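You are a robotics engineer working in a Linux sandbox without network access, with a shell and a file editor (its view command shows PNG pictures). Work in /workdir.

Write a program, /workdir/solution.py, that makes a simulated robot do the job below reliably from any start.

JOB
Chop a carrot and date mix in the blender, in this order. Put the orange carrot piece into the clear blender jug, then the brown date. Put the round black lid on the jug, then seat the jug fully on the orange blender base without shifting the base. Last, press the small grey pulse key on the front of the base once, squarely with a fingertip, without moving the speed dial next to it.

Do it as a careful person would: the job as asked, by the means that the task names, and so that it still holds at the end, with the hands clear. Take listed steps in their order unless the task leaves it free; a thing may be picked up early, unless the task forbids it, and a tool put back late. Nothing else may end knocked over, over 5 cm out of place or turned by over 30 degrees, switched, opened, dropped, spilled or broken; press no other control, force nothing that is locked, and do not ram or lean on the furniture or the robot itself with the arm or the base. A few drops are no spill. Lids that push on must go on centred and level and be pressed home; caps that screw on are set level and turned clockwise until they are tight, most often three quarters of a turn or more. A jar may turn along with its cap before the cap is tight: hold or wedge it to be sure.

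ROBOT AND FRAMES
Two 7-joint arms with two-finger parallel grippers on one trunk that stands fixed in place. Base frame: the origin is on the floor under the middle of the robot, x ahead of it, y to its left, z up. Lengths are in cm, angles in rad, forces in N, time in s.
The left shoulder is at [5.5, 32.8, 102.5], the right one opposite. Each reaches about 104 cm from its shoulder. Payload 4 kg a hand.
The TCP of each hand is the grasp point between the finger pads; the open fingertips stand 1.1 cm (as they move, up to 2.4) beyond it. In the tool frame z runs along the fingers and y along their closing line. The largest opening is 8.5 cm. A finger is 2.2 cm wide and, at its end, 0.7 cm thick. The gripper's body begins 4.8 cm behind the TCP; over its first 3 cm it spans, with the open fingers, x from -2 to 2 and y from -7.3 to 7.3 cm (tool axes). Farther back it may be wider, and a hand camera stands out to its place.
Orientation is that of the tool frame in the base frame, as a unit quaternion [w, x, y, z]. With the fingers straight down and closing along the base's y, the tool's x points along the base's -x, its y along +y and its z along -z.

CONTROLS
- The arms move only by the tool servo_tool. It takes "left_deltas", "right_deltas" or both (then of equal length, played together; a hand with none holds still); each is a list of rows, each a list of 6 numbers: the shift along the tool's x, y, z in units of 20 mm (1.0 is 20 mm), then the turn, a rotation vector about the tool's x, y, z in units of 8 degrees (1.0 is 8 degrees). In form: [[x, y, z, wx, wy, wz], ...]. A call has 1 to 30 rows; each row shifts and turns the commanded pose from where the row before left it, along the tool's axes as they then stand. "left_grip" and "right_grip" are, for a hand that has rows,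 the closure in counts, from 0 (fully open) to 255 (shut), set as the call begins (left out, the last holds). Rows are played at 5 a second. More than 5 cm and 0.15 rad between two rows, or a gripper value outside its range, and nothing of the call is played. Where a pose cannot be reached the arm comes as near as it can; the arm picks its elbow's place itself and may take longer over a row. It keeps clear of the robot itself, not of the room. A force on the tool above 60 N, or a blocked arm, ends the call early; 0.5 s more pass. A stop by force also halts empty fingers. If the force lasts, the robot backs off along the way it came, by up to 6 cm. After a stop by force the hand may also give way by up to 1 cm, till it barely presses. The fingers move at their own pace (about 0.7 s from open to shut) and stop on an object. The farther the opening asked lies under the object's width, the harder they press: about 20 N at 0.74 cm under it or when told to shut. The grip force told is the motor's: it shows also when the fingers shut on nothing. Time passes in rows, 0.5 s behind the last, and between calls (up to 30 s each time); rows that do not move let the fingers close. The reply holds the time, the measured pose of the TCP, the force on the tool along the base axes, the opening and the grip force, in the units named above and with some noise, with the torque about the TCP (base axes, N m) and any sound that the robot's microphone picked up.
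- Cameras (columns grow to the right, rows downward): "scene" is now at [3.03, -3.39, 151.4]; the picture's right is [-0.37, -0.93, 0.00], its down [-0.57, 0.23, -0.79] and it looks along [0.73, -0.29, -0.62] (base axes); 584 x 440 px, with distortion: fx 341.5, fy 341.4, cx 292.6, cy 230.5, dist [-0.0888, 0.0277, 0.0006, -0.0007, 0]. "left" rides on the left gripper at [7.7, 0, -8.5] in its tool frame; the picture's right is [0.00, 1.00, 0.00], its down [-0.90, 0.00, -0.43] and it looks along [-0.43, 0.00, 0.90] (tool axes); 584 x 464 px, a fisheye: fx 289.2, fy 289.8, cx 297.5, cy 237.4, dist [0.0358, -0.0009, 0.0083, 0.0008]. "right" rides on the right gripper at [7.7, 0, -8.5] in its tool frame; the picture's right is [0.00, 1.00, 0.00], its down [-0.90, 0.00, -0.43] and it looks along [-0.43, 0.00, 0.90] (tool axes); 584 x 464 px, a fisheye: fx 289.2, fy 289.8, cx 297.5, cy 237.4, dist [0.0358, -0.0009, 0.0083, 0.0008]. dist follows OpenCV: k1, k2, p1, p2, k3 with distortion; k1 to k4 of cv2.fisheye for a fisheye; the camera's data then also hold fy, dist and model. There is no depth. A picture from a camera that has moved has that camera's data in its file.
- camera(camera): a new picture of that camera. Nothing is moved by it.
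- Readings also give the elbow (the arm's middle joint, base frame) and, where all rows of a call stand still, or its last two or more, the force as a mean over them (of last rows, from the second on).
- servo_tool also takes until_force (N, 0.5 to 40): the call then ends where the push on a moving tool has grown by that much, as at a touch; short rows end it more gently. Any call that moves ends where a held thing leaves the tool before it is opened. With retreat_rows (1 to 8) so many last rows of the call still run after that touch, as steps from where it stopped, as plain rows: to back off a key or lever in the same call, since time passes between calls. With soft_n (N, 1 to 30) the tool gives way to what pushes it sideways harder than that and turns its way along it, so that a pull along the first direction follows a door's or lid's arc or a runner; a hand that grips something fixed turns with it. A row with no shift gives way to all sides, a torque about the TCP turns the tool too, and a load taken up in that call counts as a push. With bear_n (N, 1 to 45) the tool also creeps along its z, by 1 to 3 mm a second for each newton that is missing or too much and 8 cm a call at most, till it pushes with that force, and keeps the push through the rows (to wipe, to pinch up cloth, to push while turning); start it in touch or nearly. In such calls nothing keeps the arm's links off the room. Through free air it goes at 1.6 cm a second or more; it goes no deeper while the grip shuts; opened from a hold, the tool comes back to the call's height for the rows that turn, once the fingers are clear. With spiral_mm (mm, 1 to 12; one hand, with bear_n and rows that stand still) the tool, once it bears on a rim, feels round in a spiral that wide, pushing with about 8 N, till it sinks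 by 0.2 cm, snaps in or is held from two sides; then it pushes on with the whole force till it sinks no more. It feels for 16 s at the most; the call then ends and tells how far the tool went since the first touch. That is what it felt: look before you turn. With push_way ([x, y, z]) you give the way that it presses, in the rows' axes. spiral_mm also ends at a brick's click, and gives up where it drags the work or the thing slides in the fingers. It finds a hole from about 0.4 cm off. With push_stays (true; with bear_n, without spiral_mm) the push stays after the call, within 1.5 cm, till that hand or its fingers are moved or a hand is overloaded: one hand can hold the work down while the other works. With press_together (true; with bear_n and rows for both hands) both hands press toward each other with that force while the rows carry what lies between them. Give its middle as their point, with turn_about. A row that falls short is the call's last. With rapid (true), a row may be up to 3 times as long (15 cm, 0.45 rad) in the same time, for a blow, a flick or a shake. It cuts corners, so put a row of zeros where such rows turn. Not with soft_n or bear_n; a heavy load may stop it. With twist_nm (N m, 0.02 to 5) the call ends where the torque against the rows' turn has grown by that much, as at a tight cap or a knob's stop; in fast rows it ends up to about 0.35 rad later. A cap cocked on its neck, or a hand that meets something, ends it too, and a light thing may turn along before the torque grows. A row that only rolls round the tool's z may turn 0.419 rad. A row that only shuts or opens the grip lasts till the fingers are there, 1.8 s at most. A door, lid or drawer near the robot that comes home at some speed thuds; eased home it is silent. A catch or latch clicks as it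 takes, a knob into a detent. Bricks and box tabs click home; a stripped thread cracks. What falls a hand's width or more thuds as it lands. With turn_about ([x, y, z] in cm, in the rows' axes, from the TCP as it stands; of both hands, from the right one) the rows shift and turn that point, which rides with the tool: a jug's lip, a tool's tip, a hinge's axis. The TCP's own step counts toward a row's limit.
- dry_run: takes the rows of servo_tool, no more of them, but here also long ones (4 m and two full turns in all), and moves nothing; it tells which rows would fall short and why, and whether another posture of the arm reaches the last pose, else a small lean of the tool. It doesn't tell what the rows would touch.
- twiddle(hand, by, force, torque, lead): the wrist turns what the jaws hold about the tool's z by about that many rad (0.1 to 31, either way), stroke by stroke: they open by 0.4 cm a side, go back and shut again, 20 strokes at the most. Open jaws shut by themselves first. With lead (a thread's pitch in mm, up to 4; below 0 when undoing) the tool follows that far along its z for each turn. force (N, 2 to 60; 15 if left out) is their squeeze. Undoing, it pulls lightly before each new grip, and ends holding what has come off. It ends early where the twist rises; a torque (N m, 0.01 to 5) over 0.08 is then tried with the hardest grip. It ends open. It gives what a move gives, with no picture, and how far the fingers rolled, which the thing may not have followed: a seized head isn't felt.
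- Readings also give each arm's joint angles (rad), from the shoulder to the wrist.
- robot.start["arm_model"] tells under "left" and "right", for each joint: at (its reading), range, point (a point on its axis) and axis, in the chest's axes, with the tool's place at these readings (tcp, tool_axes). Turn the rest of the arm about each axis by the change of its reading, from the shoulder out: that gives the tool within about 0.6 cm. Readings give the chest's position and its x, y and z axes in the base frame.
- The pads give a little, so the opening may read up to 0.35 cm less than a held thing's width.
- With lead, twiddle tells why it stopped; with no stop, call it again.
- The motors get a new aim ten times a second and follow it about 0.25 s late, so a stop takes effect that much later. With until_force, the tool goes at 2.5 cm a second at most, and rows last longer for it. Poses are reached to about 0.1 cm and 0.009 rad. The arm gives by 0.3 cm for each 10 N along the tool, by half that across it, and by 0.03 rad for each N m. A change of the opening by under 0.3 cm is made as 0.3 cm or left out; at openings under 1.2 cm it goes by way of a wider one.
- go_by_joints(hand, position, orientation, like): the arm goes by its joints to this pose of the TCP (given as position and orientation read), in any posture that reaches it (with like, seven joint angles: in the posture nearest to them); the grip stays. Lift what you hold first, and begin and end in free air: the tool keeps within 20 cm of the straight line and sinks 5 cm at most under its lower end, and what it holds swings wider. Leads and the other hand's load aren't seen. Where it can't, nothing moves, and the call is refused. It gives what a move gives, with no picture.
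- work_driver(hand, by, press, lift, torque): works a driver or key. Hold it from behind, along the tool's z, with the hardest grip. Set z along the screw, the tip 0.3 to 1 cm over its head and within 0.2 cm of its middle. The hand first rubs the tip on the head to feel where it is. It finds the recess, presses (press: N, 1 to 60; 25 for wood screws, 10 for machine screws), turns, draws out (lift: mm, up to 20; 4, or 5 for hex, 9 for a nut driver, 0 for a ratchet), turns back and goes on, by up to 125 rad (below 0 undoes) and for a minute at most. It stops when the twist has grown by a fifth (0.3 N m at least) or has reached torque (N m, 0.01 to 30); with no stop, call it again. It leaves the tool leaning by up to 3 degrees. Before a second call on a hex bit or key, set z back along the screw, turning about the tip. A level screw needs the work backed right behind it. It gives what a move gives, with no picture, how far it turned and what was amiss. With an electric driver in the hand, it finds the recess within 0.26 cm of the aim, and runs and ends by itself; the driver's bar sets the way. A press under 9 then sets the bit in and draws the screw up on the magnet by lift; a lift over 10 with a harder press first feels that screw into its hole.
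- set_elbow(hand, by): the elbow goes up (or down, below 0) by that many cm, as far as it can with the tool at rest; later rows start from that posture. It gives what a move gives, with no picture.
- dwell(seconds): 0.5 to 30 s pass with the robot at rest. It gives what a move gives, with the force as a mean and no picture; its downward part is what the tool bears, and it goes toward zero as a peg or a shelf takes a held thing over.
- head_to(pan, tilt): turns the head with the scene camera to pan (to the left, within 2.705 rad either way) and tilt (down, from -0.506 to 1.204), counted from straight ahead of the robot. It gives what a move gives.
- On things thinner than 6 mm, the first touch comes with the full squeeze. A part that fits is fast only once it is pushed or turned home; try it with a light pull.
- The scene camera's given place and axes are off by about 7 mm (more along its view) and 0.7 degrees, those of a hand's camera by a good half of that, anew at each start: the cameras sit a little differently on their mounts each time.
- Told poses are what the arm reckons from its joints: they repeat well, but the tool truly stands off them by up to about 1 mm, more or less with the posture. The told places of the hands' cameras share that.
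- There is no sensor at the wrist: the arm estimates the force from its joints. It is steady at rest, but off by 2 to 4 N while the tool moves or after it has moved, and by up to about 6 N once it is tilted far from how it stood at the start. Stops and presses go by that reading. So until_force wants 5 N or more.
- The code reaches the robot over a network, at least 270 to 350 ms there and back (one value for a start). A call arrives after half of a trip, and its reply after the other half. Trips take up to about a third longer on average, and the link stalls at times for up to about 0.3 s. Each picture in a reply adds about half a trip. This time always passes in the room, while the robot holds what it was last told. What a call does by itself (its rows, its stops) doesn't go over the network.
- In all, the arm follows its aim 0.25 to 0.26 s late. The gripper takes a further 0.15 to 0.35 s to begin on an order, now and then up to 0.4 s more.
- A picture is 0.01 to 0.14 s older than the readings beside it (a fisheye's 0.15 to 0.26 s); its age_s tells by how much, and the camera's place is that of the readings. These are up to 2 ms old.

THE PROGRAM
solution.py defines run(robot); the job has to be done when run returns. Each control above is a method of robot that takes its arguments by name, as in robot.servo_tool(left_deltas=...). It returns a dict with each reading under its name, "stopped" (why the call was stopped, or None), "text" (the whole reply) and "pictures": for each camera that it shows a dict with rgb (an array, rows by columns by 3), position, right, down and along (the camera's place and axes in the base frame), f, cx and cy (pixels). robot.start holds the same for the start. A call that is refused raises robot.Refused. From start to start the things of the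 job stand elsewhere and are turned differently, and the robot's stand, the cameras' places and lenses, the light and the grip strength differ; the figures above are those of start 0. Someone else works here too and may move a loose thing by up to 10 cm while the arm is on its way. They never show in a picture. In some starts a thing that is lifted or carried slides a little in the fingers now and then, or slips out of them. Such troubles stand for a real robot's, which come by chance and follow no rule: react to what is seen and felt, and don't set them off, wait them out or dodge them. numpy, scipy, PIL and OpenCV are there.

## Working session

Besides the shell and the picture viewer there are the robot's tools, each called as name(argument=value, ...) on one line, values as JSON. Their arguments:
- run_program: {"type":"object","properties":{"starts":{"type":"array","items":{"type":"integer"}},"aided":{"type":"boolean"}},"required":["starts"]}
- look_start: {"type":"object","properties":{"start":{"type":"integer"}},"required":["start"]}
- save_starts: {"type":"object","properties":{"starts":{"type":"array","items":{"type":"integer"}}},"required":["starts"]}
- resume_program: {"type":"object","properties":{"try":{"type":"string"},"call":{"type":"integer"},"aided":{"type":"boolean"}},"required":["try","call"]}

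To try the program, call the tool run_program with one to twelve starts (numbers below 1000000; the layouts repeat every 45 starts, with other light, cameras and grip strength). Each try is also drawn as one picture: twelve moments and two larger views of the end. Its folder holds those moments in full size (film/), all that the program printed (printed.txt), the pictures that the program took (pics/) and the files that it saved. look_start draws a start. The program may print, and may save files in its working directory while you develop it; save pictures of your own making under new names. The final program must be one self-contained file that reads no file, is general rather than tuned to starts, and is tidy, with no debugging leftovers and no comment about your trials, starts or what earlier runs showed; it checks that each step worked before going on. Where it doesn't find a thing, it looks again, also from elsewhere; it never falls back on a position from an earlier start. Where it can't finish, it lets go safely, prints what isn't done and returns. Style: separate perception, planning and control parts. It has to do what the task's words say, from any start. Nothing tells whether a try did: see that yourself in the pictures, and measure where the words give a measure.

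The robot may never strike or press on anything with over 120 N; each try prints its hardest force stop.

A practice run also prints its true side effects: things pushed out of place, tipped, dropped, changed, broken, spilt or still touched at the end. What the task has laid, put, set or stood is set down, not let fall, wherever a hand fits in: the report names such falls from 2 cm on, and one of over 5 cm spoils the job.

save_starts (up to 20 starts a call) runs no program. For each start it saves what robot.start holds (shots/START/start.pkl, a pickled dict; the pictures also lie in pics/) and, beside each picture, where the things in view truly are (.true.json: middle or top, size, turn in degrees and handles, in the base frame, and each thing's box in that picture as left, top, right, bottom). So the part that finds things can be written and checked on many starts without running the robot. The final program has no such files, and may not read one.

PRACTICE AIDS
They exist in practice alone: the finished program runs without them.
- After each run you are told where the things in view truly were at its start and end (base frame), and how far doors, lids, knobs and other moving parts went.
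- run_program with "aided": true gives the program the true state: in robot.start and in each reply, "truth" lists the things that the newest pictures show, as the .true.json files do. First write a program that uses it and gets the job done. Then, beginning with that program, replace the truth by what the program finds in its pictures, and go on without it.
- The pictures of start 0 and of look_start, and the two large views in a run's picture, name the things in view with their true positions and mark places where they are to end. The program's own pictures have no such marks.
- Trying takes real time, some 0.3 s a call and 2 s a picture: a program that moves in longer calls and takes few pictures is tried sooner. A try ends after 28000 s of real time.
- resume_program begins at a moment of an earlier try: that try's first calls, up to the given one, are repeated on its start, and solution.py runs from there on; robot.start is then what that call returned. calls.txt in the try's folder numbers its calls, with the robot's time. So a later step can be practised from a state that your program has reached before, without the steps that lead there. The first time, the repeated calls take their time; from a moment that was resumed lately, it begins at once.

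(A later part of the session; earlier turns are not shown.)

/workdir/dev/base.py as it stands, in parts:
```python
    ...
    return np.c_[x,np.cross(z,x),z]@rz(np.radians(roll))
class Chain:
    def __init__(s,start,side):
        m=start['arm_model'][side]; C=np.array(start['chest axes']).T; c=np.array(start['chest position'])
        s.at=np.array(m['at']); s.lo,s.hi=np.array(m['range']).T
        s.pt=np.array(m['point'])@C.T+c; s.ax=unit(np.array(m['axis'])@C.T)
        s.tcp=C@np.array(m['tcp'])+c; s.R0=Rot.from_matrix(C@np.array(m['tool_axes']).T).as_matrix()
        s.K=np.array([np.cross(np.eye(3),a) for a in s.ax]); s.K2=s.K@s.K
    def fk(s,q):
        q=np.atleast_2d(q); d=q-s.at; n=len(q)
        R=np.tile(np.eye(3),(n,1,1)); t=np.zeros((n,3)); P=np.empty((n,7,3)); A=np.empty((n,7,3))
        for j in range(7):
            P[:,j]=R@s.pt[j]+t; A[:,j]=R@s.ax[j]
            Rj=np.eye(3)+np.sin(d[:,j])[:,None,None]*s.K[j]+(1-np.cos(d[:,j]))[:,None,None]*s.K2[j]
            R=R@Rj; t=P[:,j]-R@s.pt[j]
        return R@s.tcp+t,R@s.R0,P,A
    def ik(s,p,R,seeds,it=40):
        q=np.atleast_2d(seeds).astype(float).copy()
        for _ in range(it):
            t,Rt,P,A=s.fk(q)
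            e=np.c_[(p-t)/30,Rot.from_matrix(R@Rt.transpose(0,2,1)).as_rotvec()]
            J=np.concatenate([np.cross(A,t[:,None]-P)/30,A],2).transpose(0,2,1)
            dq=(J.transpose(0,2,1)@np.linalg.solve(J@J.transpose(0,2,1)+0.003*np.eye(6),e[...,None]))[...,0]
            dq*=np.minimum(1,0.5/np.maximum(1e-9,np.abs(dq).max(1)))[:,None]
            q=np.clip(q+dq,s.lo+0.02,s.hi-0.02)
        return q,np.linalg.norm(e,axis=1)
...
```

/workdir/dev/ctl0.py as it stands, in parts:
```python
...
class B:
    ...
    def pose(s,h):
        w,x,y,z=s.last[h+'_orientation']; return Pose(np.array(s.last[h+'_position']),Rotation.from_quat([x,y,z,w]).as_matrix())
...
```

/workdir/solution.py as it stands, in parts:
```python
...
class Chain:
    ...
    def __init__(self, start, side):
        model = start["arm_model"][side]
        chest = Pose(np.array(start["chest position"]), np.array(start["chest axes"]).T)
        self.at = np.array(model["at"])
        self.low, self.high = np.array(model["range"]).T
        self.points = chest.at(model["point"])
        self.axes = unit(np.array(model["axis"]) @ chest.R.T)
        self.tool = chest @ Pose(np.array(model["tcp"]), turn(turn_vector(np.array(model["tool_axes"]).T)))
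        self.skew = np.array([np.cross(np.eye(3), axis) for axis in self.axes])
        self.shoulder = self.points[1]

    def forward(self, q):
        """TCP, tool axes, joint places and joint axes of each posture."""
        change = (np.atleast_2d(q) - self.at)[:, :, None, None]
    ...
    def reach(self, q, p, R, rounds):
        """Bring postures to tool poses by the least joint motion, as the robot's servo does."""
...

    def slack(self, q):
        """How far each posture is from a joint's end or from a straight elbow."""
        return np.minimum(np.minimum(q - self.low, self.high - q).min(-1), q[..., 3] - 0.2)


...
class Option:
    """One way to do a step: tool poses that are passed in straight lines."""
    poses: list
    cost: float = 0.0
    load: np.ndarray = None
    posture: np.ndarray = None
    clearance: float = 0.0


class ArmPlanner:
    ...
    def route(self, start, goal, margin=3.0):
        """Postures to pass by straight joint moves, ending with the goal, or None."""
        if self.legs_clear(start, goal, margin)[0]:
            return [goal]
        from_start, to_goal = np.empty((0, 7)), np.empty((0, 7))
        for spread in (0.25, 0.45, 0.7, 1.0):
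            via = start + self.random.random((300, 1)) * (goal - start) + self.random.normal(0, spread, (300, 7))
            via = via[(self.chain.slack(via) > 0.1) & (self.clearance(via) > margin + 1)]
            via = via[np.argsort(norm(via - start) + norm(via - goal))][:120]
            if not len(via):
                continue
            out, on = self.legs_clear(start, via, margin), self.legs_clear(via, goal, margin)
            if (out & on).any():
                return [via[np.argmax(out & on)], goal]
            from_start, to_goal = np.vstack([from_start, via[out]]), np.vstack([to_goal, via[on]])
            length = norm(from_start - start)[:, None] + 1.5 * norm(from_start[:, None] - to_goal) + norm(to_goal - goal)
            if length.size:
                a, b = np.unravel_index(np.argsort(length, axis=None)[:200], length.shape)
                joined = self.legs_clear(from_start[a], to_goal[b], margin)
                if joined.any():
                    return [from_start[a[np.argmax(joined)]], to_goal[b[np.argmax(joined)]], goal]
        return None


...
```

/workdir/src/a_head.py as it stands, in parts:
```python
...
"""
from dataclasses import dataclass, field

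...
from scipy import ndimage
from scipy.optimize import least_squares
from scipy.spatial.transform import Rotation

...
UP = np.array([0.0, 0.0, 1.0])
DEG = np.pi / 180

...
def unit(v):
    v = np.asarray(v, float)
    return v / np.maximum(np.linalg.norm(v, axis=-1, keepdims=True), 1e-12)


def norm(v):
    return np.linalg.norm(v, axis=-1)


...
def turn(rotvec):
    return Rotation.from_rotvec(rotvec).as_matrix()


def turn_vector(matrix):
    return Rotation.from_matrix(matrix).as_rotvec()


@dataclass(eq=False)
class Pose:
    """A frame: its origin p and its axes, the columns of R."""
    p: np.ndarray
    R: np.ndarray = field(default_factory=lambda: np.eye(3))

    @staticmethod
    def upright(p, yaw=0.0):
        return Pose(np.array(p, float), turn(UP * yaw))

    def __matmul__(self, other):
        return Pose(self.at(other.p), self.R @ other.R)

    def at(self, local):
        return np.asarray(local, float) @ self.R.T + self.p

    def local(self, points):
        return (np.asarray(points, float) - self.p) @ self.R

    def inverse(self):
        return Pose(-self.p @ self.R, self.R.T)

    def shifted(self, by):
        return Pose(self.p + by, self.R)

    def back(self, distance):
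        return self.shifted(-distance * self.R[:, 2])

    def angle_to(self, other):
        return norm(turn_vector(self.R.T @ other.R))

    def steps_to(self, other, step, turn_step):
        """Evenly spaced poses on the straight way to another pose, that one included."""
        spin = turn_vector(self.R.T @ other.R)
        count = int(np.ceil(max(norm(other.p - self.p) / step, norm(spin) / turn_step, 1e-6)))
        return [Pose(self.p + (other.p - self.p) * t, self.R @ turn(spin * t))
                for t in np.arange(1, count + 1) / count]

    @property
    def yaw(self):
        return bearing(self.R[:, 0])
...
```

View /workdir/pics/s.png

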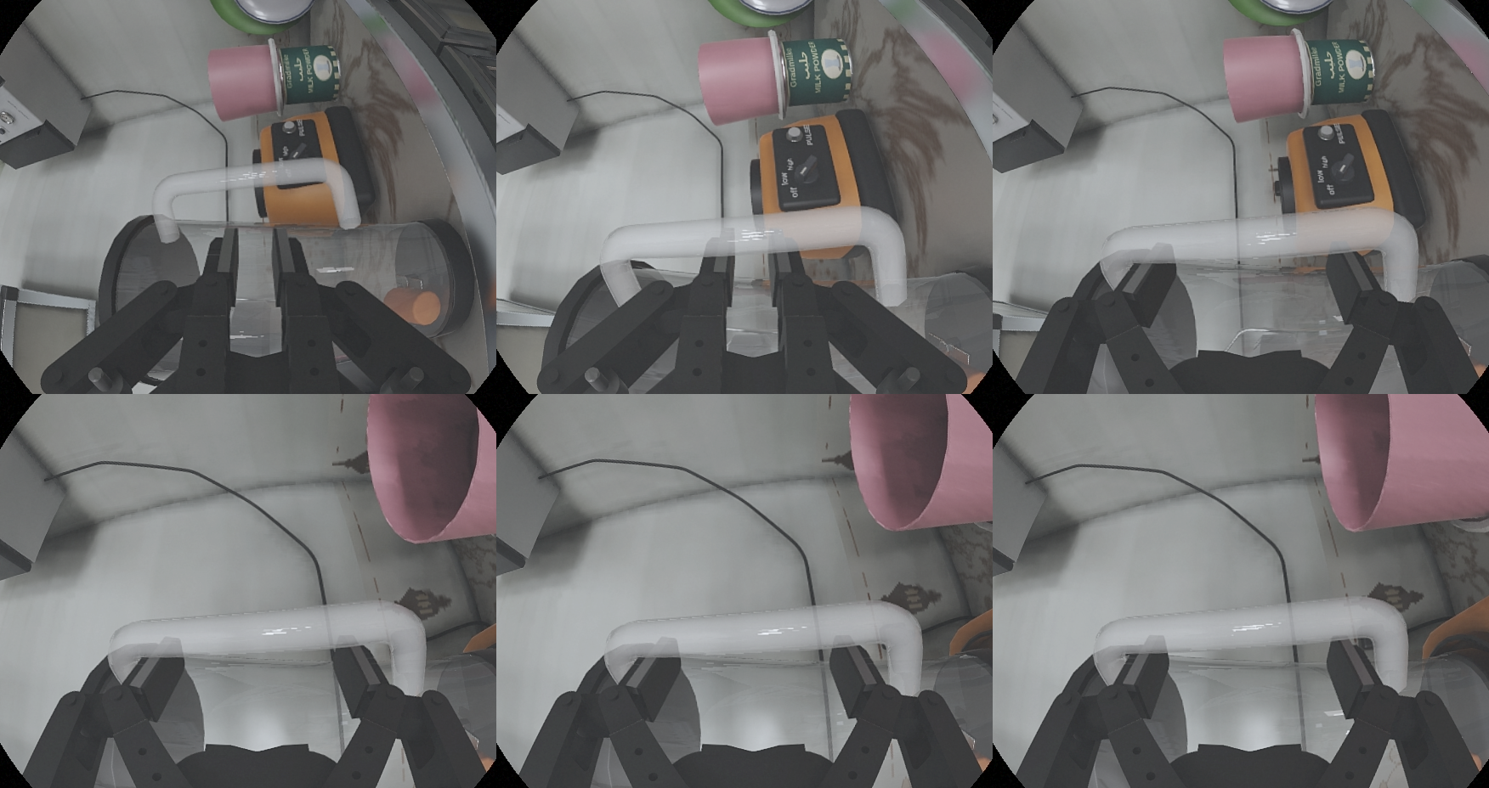

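```bash
cd /workdir && cat runs/*/printed.txt | grep -i -E "stop|short|left the|reach|heard|force" | sed -E 's/.* w [0-9.]+ [0-9.-]+ //' | sed -E 's/[0-9.]+/N/g' | cut -c1-220 | sort | uniq -c | sort -rn | head -20; grep -h -i -E "stop" runs/*/calls.txt | sed -E 's/[0-9.]+/N/g' | cut -c1-200| sort | uniq -c | head; head -5 runs/007_start0/calls.txt | cut -c1-200; cat dev/e2.py
```

```text
      4 q [-N, -N, -N, N, N, N, -N] elb [-N, -N, N] stop None
      4 q [-N, -N, -N, N, -N, N, -N] elb [N, -N, N] stop None
      3 right_grasp_force: N
      3 left_grasp_force: N
      2 q [N, -N, N, N, N, N, -N] elb [-N, -N, N] stop None
      2 left_ft_force: [N, N, N]
      1 taken ['stopped', 'text', 'taken', 'truth', 'pictures']
      1 stops so far: N []
      1 stopped in row N (right hand): the force on the tool changed by as much as was asked; the commanded pose now lies on the row's line, as far along as the tool got
      1 right_ft_force: [N, -N, N]
      1 right_ft_force: [-N, N, N]
      1 right_ft_force: [-N, -N, N]
      1 right joints allow a turn about the tool's z of: [N, -N] stopped in row N (right hand): the held thing left the tool; the commanded pose is now the measured one
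      1 right joints allow a turn about the tool's z of: [N, -N] stopped in row N (right hand): the force on the tool changed by as much as was asked; the commanded pose now lies on the row's line, as far along as the tool got
      1 right hand out of reach, approached as far as the arm can: row N (row N: joint N, N at its end (N is at the shoulder); short by N cm and N rad)
      1 q [N, -N, N, N, N, N, N] elb [N, -N, N] stop None
      1 q [N, -N, N, N, N, N, -N] elb [-N, -N, N] stop stopped in row N (right hand): the arm was blocked (forearm on something outside); the commanded pose is now the measured one
      1 q [N, -N, -N, N, N, N, -N] elb [-N, -N, N] stop None
      1 q [-N, -N, -N, N, -N, N, -N] elb [N, N, N] stop None
      1 left_ft_force: [-N, -N, N]
1 4.9 s go_by_joints
2 9.8 s go_by_joints
3 10.1 s camera
4 18.8 s go_by_joints
5 22.8 s go_by_joints
def run(robot):
    b=B(robot); F=b.F=Pose.upright([79.2,-56.4,0],2.9*DEG); h='right'
    TP=lambda p,y,pt,r=0: F@tool_pose(p,y*DEG,pt*DEG,r*DEG)
    b.goto('left',[Option([TP((-45,85,118),y,pt)]) for y in(-50,-40) for pt in(10,20)])
    b.pic('left')
    c=F.local([54.5,10.1,86.3]); J=F.local([59.2,-36.4,0]); L=F.local([58.1,-14.4,0])
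    g=TP((c[0],c[1],87.8),80,90)
    op=b.goto(h,[Option([g.shifted(UP*14),g])],5)
    b.pic(h,'carrot'); b.move(h,g.shifted(UP*5),grip=90); b.pic(h,'carrot','carrot piece'); b.move(h,g,1); b.grip(h,255); b.move(h,g.shifted(UP*14),still=3); b.pic(h,'held','carrot piece')
    op=b.goto(h,[Option([TP(J+UP*116,y,pt),TP(J+UP*107,y,pt)],(90-pt)*.02) for y in(-20,0) for pt in(70,80,90)],5,jug=False)
    b.pic(h,'over jug','blender jar mouth'); b.move(h,op.poses[1],1,until_force=7); b.pic(h,'in jug','carrot piece'); b.pic('scene'); b.grip(h,135); b.move(h,op.poses[0]); b.pic(h,'dropped','carrot piece')
    op=b.goto(h,[Option([TP(L+UP*103,y,60),TP(L+UP*90,y,60),TP(L+UP*118+[-3,0,0],y,60),TP(J+UP*118,-10,60)]) for y in(-20,0,20)],7,jug=False)
    b.grip(h,0); b.pic(h,'lid','blender lid'); b.pic('left')
    b.move(h,op.poses[1].shifted(UP*2),grip=50); b.move(h,op.poses[1].shifted(-UP*2),.2,until_force=6); p=b.pose(h).shifted(UP*.6); b.move(h,p); b.grip(h,255); b.pic(h,'lid gripped','blender lid')
    b.move(h,op.poses[2],still=3); b.pic(h,'lid held','blender lid'); b.pic('left'); b.move(h,op.poses[3],still=3); b.pic(h,'lid over','blender lid','blender jar mouth'); b.pic('scene','','blender lid','blender jar mouth')
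    d=(np.array(b.T['blender jar mouth']['top'])-b.T['blender lid']['centre'])*[1,1,0]; print(d)
    b.move(h,b.pose(h).shifted(d-UP*2.5),still=3)
    for i in range(14):
        b.move(h,b.pose(h).shifted(-UP*.25),still=3)
        if b.last[h+'_ft_force'][2]>25: break
    b.pic('left','','blender lid','blender jar mouth'); b.pic(h,'','blender lid','blender jar mouth')
    b.grip(h,n=8,bear_n=30); b.pic('scene','','blender lid','blender jar mouth')
    b.grip(h,30); b.move(h,b.pose(h).shifted(UP*5)); b.pic(h,'','blender lid','blender jar mouth'); b.pic('left','','blender lid','blender jar mouth')
    print('.'*2500)
```

```bash
cd /workdir && cp src/c_plan.py dev/c_plan_old.py && python - <<'E'
s=open('/workdir/src/c_plan.py').read()
chain=s[s.index('class Chain:'):s.index('@dataclass(eq=False)\nclass Column')]
chain=chain.replace('''        self.shoulder = self.points[1]
''','''        self.shoulder = self.points[1]
        self.wrist = self.tool.local(self.points[5])
        self.upper, self.lower = norm(np.diff(self.points[1::2], axis=0))
''')
chain=chain[:chain.index('    def slack')]+'''    def spans(self, poses):
        """Whether the wrist lies neither too near nor too far from the shoulder at all these tool poses."""
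        span = norm(np.array([pose.at(self.wrist) for pose in poses]) - self.shoulder)
        cosine = (span ** 2 - self.upper ** 2 - self.lower ** 2) / (2 * self.upper * self.lower)
        return np.cos(self.high[3] - 0.03) < cosine.min() and cosine.max() < np.cos(0.25)

    def slack(self, q):
        """How far each posture is from a joint's end or from a straight elbow."""
        return np.minimum(np.minimum(q - self.low, self.high - q).min(-1), q[..., 3] - 0.2)

    def droop(self, q):
        """How far each posture's elbow is swung away from its highest place."""
        joints = self.forward(q)[2]
        line = unit(joints[:, 5] - self.shoulder)
        sides = unit(np.cross(line, joints[:, 3] - self.shoulder)), unit(np.cross(line, UP))
        return np.arccos(np.clip((sides[0] * sides[1]).sum(-1), -1, 1))

    def balls(self, q, hand):
        """Centres and radii of balls that cover the links, and of the hand's balls, in each posture."""
        tcp, R, joints, _ = self.forward(q)
        links = np.stack([joints[:, a] + t * (joints[:, b] - joints[:, a]) for a, b, t, _ in LINK_BALLS], 1)
        centres = np.concatenate([links, hand[:, :3] @ R.transpose(0, 2, 1) + tcp[:, None]], 1)
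        return centres, np.r_[[ball[3] for ball in LINK_BALLS], hand[:, 3]]
'''
solids='''

@dataclass(eq=False)
class Column:
    """An upright round solid, hollow if it has a bore. The margin is the distance to keep from it."""
    foot: np.ndarray
    radius: float
    height: float
    margin: float = 4.0
    bore: float = -np.inf

    def distance(self, points):
        local = points - self.foot
        radius = np.hypot(local[..., 0], local[..., 1])
        out = np.maximum(radius - self.radius, self.bore - radius)
        over = np.abs(local[..., 2] - self.height / 2) - self.height / 2
        return np.hypot(np.maximum(out, 0), np.maximum(over, 0)) + np.minimum(np.maximum(out, over), 0)


@dataclass(eq=False)
class Box:
    """A solid between two corners in a frame."""
    frame: Pose
    low: tuple
    high: tuple
    margin: float = 4.0

    def distance(self, points):
        local = self.frame.local(points)
        out = np.maximum(self.low - local, local - self.high)
        return norm(np.maximum(out, 0)) + np.minimum(out.max(-1), 0)


@dataclass(eq=False)
class Rod:
    """A solid around the line between two points."""
    a: np.ndarray
    b: np.ndarray
    radius: float
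    margin: float = 4.0

    def distance(self, points):
        along = self.b - self.a
        t = np.clip(((points - self.a) * along).sum(-1) / (along * along).sum(-1), 0, 1)
        return norm(points - self.a - t[..., None] * along) - self.radius


# ======================================================================================
# The robot's build
# ======================================================================================

SIDES = ("left", "right")
FULL_OPENING = 8.5
BODY = [Column(np.zeros(3), 9.0, 140.0, 2.0), Column(UP * 140, 12.0, 25.0, 1.0),
        Box(Pose(np.zeros(3)), (-15, -45, 0), (20, 45, 77))]
# Each link's balls lie between two joints, at some share of the way, and have a radius.
LINK_BALLS = ([(1, 3, t, 5.8) for t in (0.25, 0.4, 0.55, 0.7)] + [(1, 3, 0.85, 6.5), (1, 3, 1.0, 7.5), (3, 5, 0.2, 6.5)]
              + [(3, 5, t, 5.5) for t in (0.4, 0.6, 0.8)] + [(3, 5, 1.0, 6.5)])


def fingertip(opening):
    """How far the fingertips stand beyond the TCP."""
    return 2.45 - 1.35 * (max(opening, 0) / FULL_OPENING) ** 2.3


def hand_balls(opening):
    """Balls (x, y, z, radius in the tool frame) that cover the fingers, gripper, camera and wrist."""
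    half, tip = opening / 2, fingertip(opening)
    side = [(0, half + 0.4, tip - 1.1, 1.1), (0, half + 0.6, tip - 2.8, 1.3), (0, half + 1.5, tip - 5.4, 1.9),
            (0, 3.7 + 0.45 * half, -6.0, 2.0), (0, 4.4 + 0.2 * half, -8.0, 2.1), (0, 1.8, -7.0, 2.3),
            (8.2, 0.9, -10.0, 2.1), (-4.0, 0.9, -10.2, 2.3), (6.2, 2.8, -15.8, 2.5)]
    middle = [(0, 0, z, 4.3) for z in (-12.5, -16.0, -19.5, -23.0, -27.0)] + [(6.2, 0, -15.8, 2.5)]
    return np.array(side + [(x, -y, z, r) for x, y, z, r in side] + middle)


'''
h=open('/workdir/src/a_head.py').read().rstrip('\n')+'\n'
h=h.replace('from scipy.optimize import least_squares\n','')
h=h.replace('''def norm(v):
    return np.linalg.norm(v, axis=-1)
''','''def norm(v):
    return np.sqrt(np.einsum("...i,...i", v, v))
''').replace('''    v = np.asarray(v, float)
    return v / np.maximum(np.linalg.norm(v, axis=-1, keepdims=True), 1e-12)''','''    return v / np.maximum(norm(v), 1e-12)[..., None]''')
h=h.replace('''    def angle_to(self''','''    def turned(self, rotvec, about):
        matrix = turn(rotvec)
        return Pose(about + matrix @ (self.p - about), matrix @ self.R)

    def angle_to(self''')
open('/workdir/src/a_head.py','w').write(h+solids+chain+'\n\n')
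E
cat > src/c_plan.py <<'E'
# ======================================================================================
# Planning: postures and ways for an arm
# ======================================================================================

@dataclass(eq=False)
class Option:
    """One way to do a step: tool poses that are passed in straight lines."""
    poses: list
    cost: float = 0.0


@dataclass(eq=False)
class Plan:
    """An option, the arm's postures along it, and the straight moves that lead to it (None if by the joints)."""
    option: Option
    cost: float
    postures: np.ndarray
    lead: list = None


def sample_ways(ways):
    """Places and axes along several ways of equally many poses, step by step."""
    places = np.array([[pose.p for pose in way] for way in ways])
    axes = np.array([[pose.R for pose in way] for way in ways])
    yield places[:, 0], axes[:, 0]
    for k in range(places.shape[1] - 1):
        shift = places[:, k + 1] - places[:, k]
        spin = turn_vector(axes[:, k].transpose(0, 2, 1) @ axes[:, k + 1])
        count = int(np.ceil(max(norm(shift).max() / 3.0, norm(spin).max() / 0.17, 1)))
        for t in np.arange(1, count + 1) / count:
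            yield places[:, k] + t * shift, axes[:, k] @ turn(t * spin)


class ArmPlanner:
    """Plans for one arm in posture q. The obstacles on the way to a step may differ from those within it."""
    JOINT_MOVE_COST = 0.35

    def __init__(self, chain, q, hand, on_the_way, within):
        self.chain, self.q, self.hand = chain, q, hand
        self.on_the_way, self.within = on_the_way, within

    def gaps(self, q, obstacles):
        """The distances from each obstacle, and last from the arm's own upper part, in each posture."""
        centres, radii = self.chain.balls(q, self.hand)
        links = len(LINK_BALLS)
        middle = centres[:, links:].mean(1)
        size = (norm(centres[0, links:] - middle[0]) + radii[links:]).max()
        gaps = []
        for obstacle in obstacles:
            gap = obstacle.distance(middle) - size
            near = gap < obstacle.margin
            gap[near] = (obstacle.distance(centres[near, links:]) - radii[links:]).min(-1)
            gaps.append(np.minimum(gap, (obstacle.distance(centres[:, :links]) - radii[:links]).min(-1)))
        own = [Rod(self.chain.shoulder, end, 5.5) for end in (centres[:, 5:6], self.chain.shoulder - 30 * UP)]
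        gaps.append(np.min([rod.distance(centres[:, links:]) - radii[links:] for rod in own], (0, 2)))
        return np.array(gaps).T / ([obstacle.margin for obstacle in obstacles] + [3.0])

    def follow(self, ways, which, q, obstacles, least=0.0):
        """Follow the numbered ways from these postures: which get through, at what cost, and by what postures."""
        alive, cost, tracks = np.arange(len(q)), np.zeros(len(q)), []
        gaps, slack = np.ones((len(q), len(obstacles) + 1)), np.ones(len(q))
        for p, R in sample_ways(ways):
            if not len(alive):
                break
            moved, reached = self.chain.reach(q[alive], p[which[alive]], R[which[alive]], 4)
            jump = np.abs(moved - q[alive]).max(1)
            gaps[alive] = np.minimum(gaps[alive], self.gaps(moved, obstacles))
            slack[alive] = np.minimum(slack[alive], self.chain.slack(moved) / 0.3)
            cost[alive] += 2 * np.maximum(jump - 0.3, 0)
            q = q.copy()
            q[alive] = moved
            tracks.append(q)
            alive = alive[reached & (gaps[alive] >= least).all(1) & (jump < 0.7)]
        cost += 2 * ((1 - gaps) ** 2).sum(1) + (1 - slack) ** 2
        return alive, cost[alive], np.stack(tracks or [q], 1)[alive]

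    def rate(self, options, which, q, costs, leads):
        """Plans for the numbered options, begun in these postures."""
        alive, strain, tracks = self.follow([option.poses for option in options], which, q, self.within)
        if not len(alive):
            return []
        costs = costs[alive] + strain + 0.3 * self.chain.droop(q[alive]) ** 2
        return [Plan(options[i], options[i].cost + cost, track, leads and leads[i])
                for i, cost, track in zip(which[alive], costs, tracks)]

    def led_plans(self, options, rise):
        """Plans that reach their options in a straight line or, with a rise, up, across and down."""
        here = self.chain.pose(self.q)
        leads = [[option.poses[0]] for option in options]
        if rise is not None:
            leads = [[pose.shifted(UP * (max(here.p[2], goal.p[2]) + rise - pose.p[2])) for pose in (here, goal)] + [goal]
                     for goal, in leads]
        gaps = np.minimum(self.gaps(self.q, self.on_the_way)[0], 1)
        at_rest = 2 * ((1 - gaps) ** 2).sum() + max(1 - self.chain.slack(self.q) / 0.3, 0) ** 2
        alive, strain, tracks = self.follow([[here] + lead for lead in leads], np.arange(len(leads)),
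                                            np.tile(self.q, (len(leads), 1)), self.on_the_way, np.minimum(gaps - 0.1, 0))
        q = tracks[:, -1]
        return self.rate(options, alive, q, strain - at_rest + 0.05 * norm(q - self.q) + 0.01 * (rise or 0), leads)

    def joint_plans(self, options):
        """Plans that begin in any posture."""
        which = np.repeat(np.arange(len(options)), min(900 // len(options), 120))
        seeds = RANDOM.uniform([-2.8, -1.3, -2.8, 0.5, -1.6, -0.6, -2.6], [2.8, 1.3, 2.8, 2.3, 1.6, 1.9, 2.6],
                               (len(which), 7))
        seeds[::3] = self.q + RANDOM.normal(0, 0.5, seeds[::3].shape)
        p, R = next(sample_ways([option.poses for option in options]))
        q, reached = self.chain.reach(seeds, p[which], R[which], 20)
        usable = reached & (self.chain.droop(q) < 1.5)
        which, q = which[usable], q[usable]
        return self.rate(options, which, q, self.JOINT_MOVE_COST + 0.05 * norm(q - self.q), None)

    def plans(self, options, by_joints=True):
        """Plans for the options, best first; dearer options and ways are only tried while they may pay."""
        options = sorted((option for option in options if self.chain.spans(option.poses)), key=lambda o: o.cost)
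        plans, best = [], np.inf
        for batch in (options[i:i + 30] for i in range(0, len(options), 30)):
            for rise in (None, 0, 8, 20):
                if best > batch[0].cost + 0.3 + 0.01 * (rise or 0):
                    plans += self.led_plans(batch, rise)
                    best = min((plan.cost for plan in plans), default=np.inf)
            if by_joints and best > batch[0].cost + 0.3 + self.JOINT_MOVE_COST:
                plans += self.joint_plans(batch)
                best = min((plan.cost for plan in plans), default=np.inf)
        return sorted(plans, key=lambda plan: plan.cost)

    def legs_clear(self, starts, ends):
        """Whether straight joint moves keep their distance, or at least do not close in near tight ends."""
        starts, ends = np.broadcast_arrays(np.atleast_2d(starts), np.atleast_2d(ends))
        t = np.linspace(0, 1, int(np.clip(np.abs(ends - starts).max() / 0.08, 8, 40)))
        q = (starts[:, None] + t[:, None] * (ends - starts)[:, None]).reshape(-1, 7)
        wide = [replace(obstacle, margin=4.0) if obstacle not in BODY else obstacle for obstacle in self.on_the_way]
        gap = self.gaps(q, wide).reshape(len(starts), len(t), -1)
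        gained = (norm(ends - starts)[:, None] * t)[..., None]
        needed = np.minimum(0.9, np.minimum(gap[:, :1] + gained, gap[:, -1:] + gained[:, ::-1]) - 0.15)
        tcp = self.chain.forward(q)[0].reshape(len(starts), -1, 3)
        line = tcp[:, :1] + t[:, None] * (tcp[:, -1:] - tcp[:, :1])
        sag = np.minimum(tcp[:, 0, 2], tcp[:, -1, 2]) - tcp[..., 2].min(1)
        return (gap >= needed).all((1, 2)) & (norm(tcp - line).max(1) < 16) & (sag < 3.5)

    def route(self, goal):
        """Postures to pass by straight joint moves, ending with the goal, or None."""
        start = self.q
        if self.legs_clear(start, goal)[0]:
            return [goal]
        from_start, to_goal = np.empty((0, 7)), np.empty((0, 7))
        for spread in (0.25, 0.45, 0.7):
            via = start + RANDOM.random((400, 1)) * (goal - start) + RANDOM.normal(0, spread, (400, 7))
            via = via[(self.chain.slack(via) > 0.1) & (self.chain.droop(via) < 1.2)
                      & (self.gaps(via, self.on_the_way).min(1) > 1)]
            via = via[np.argsort(norm(via - start) + norm(via - goal))][:60]
            if not len(via):
                continue
            out, on = self.legs_clear(start, via), self.legs_clear(via, goal)
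            if (out & on).any():
                return [via[np.argmax(out & on)], goal]
            from_start, to_goal = np.vstack([from_start, via[out]]), np.vstack([to_goal, via[on]])
            length = norm(from_start - start)[:, None] + norm(from_start[:, None] - to_goal) + norm(to_goal - goal)
            if length.size:
                a, b = np.unravel_index(np.argsort(length, axis=None)[:100], length.shape)
                joined = self.legs_clear(from_start[a], to_goal[b])
                if joined.any():
                    return [from_start[a[np.argmax(joined)]], to_goal[b[np.argmax(joined)]], goal]
        return None


def arm_obstacles(chain, q, margin=4.0):
    """An arm in one posture, as obstacles for the other arm."""
    joints, tool = chain.forward(q)[2][0], chain.pose(q)
    return [Rod(joints[1], joints[3], 7.5, margin), Rod(joints[3], joints[5], 7.0, margin),
            Rod(joints[5], tool.p, 6.0, margin), Rod(tool.at([2, 0, -13]), tool.at([2, 0, -7]), 9.0, margin)]


E
sed -i 's/^from dataclasses import dataclass, field/from dataclasses import dataclass, field, replace/; s/^DEG = np.pi \/ 180/DEG = np.pi \/ 180\nRANDOM = np.random.default_rng(0)/' src/a_head.py
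```

```text
(no output)
```

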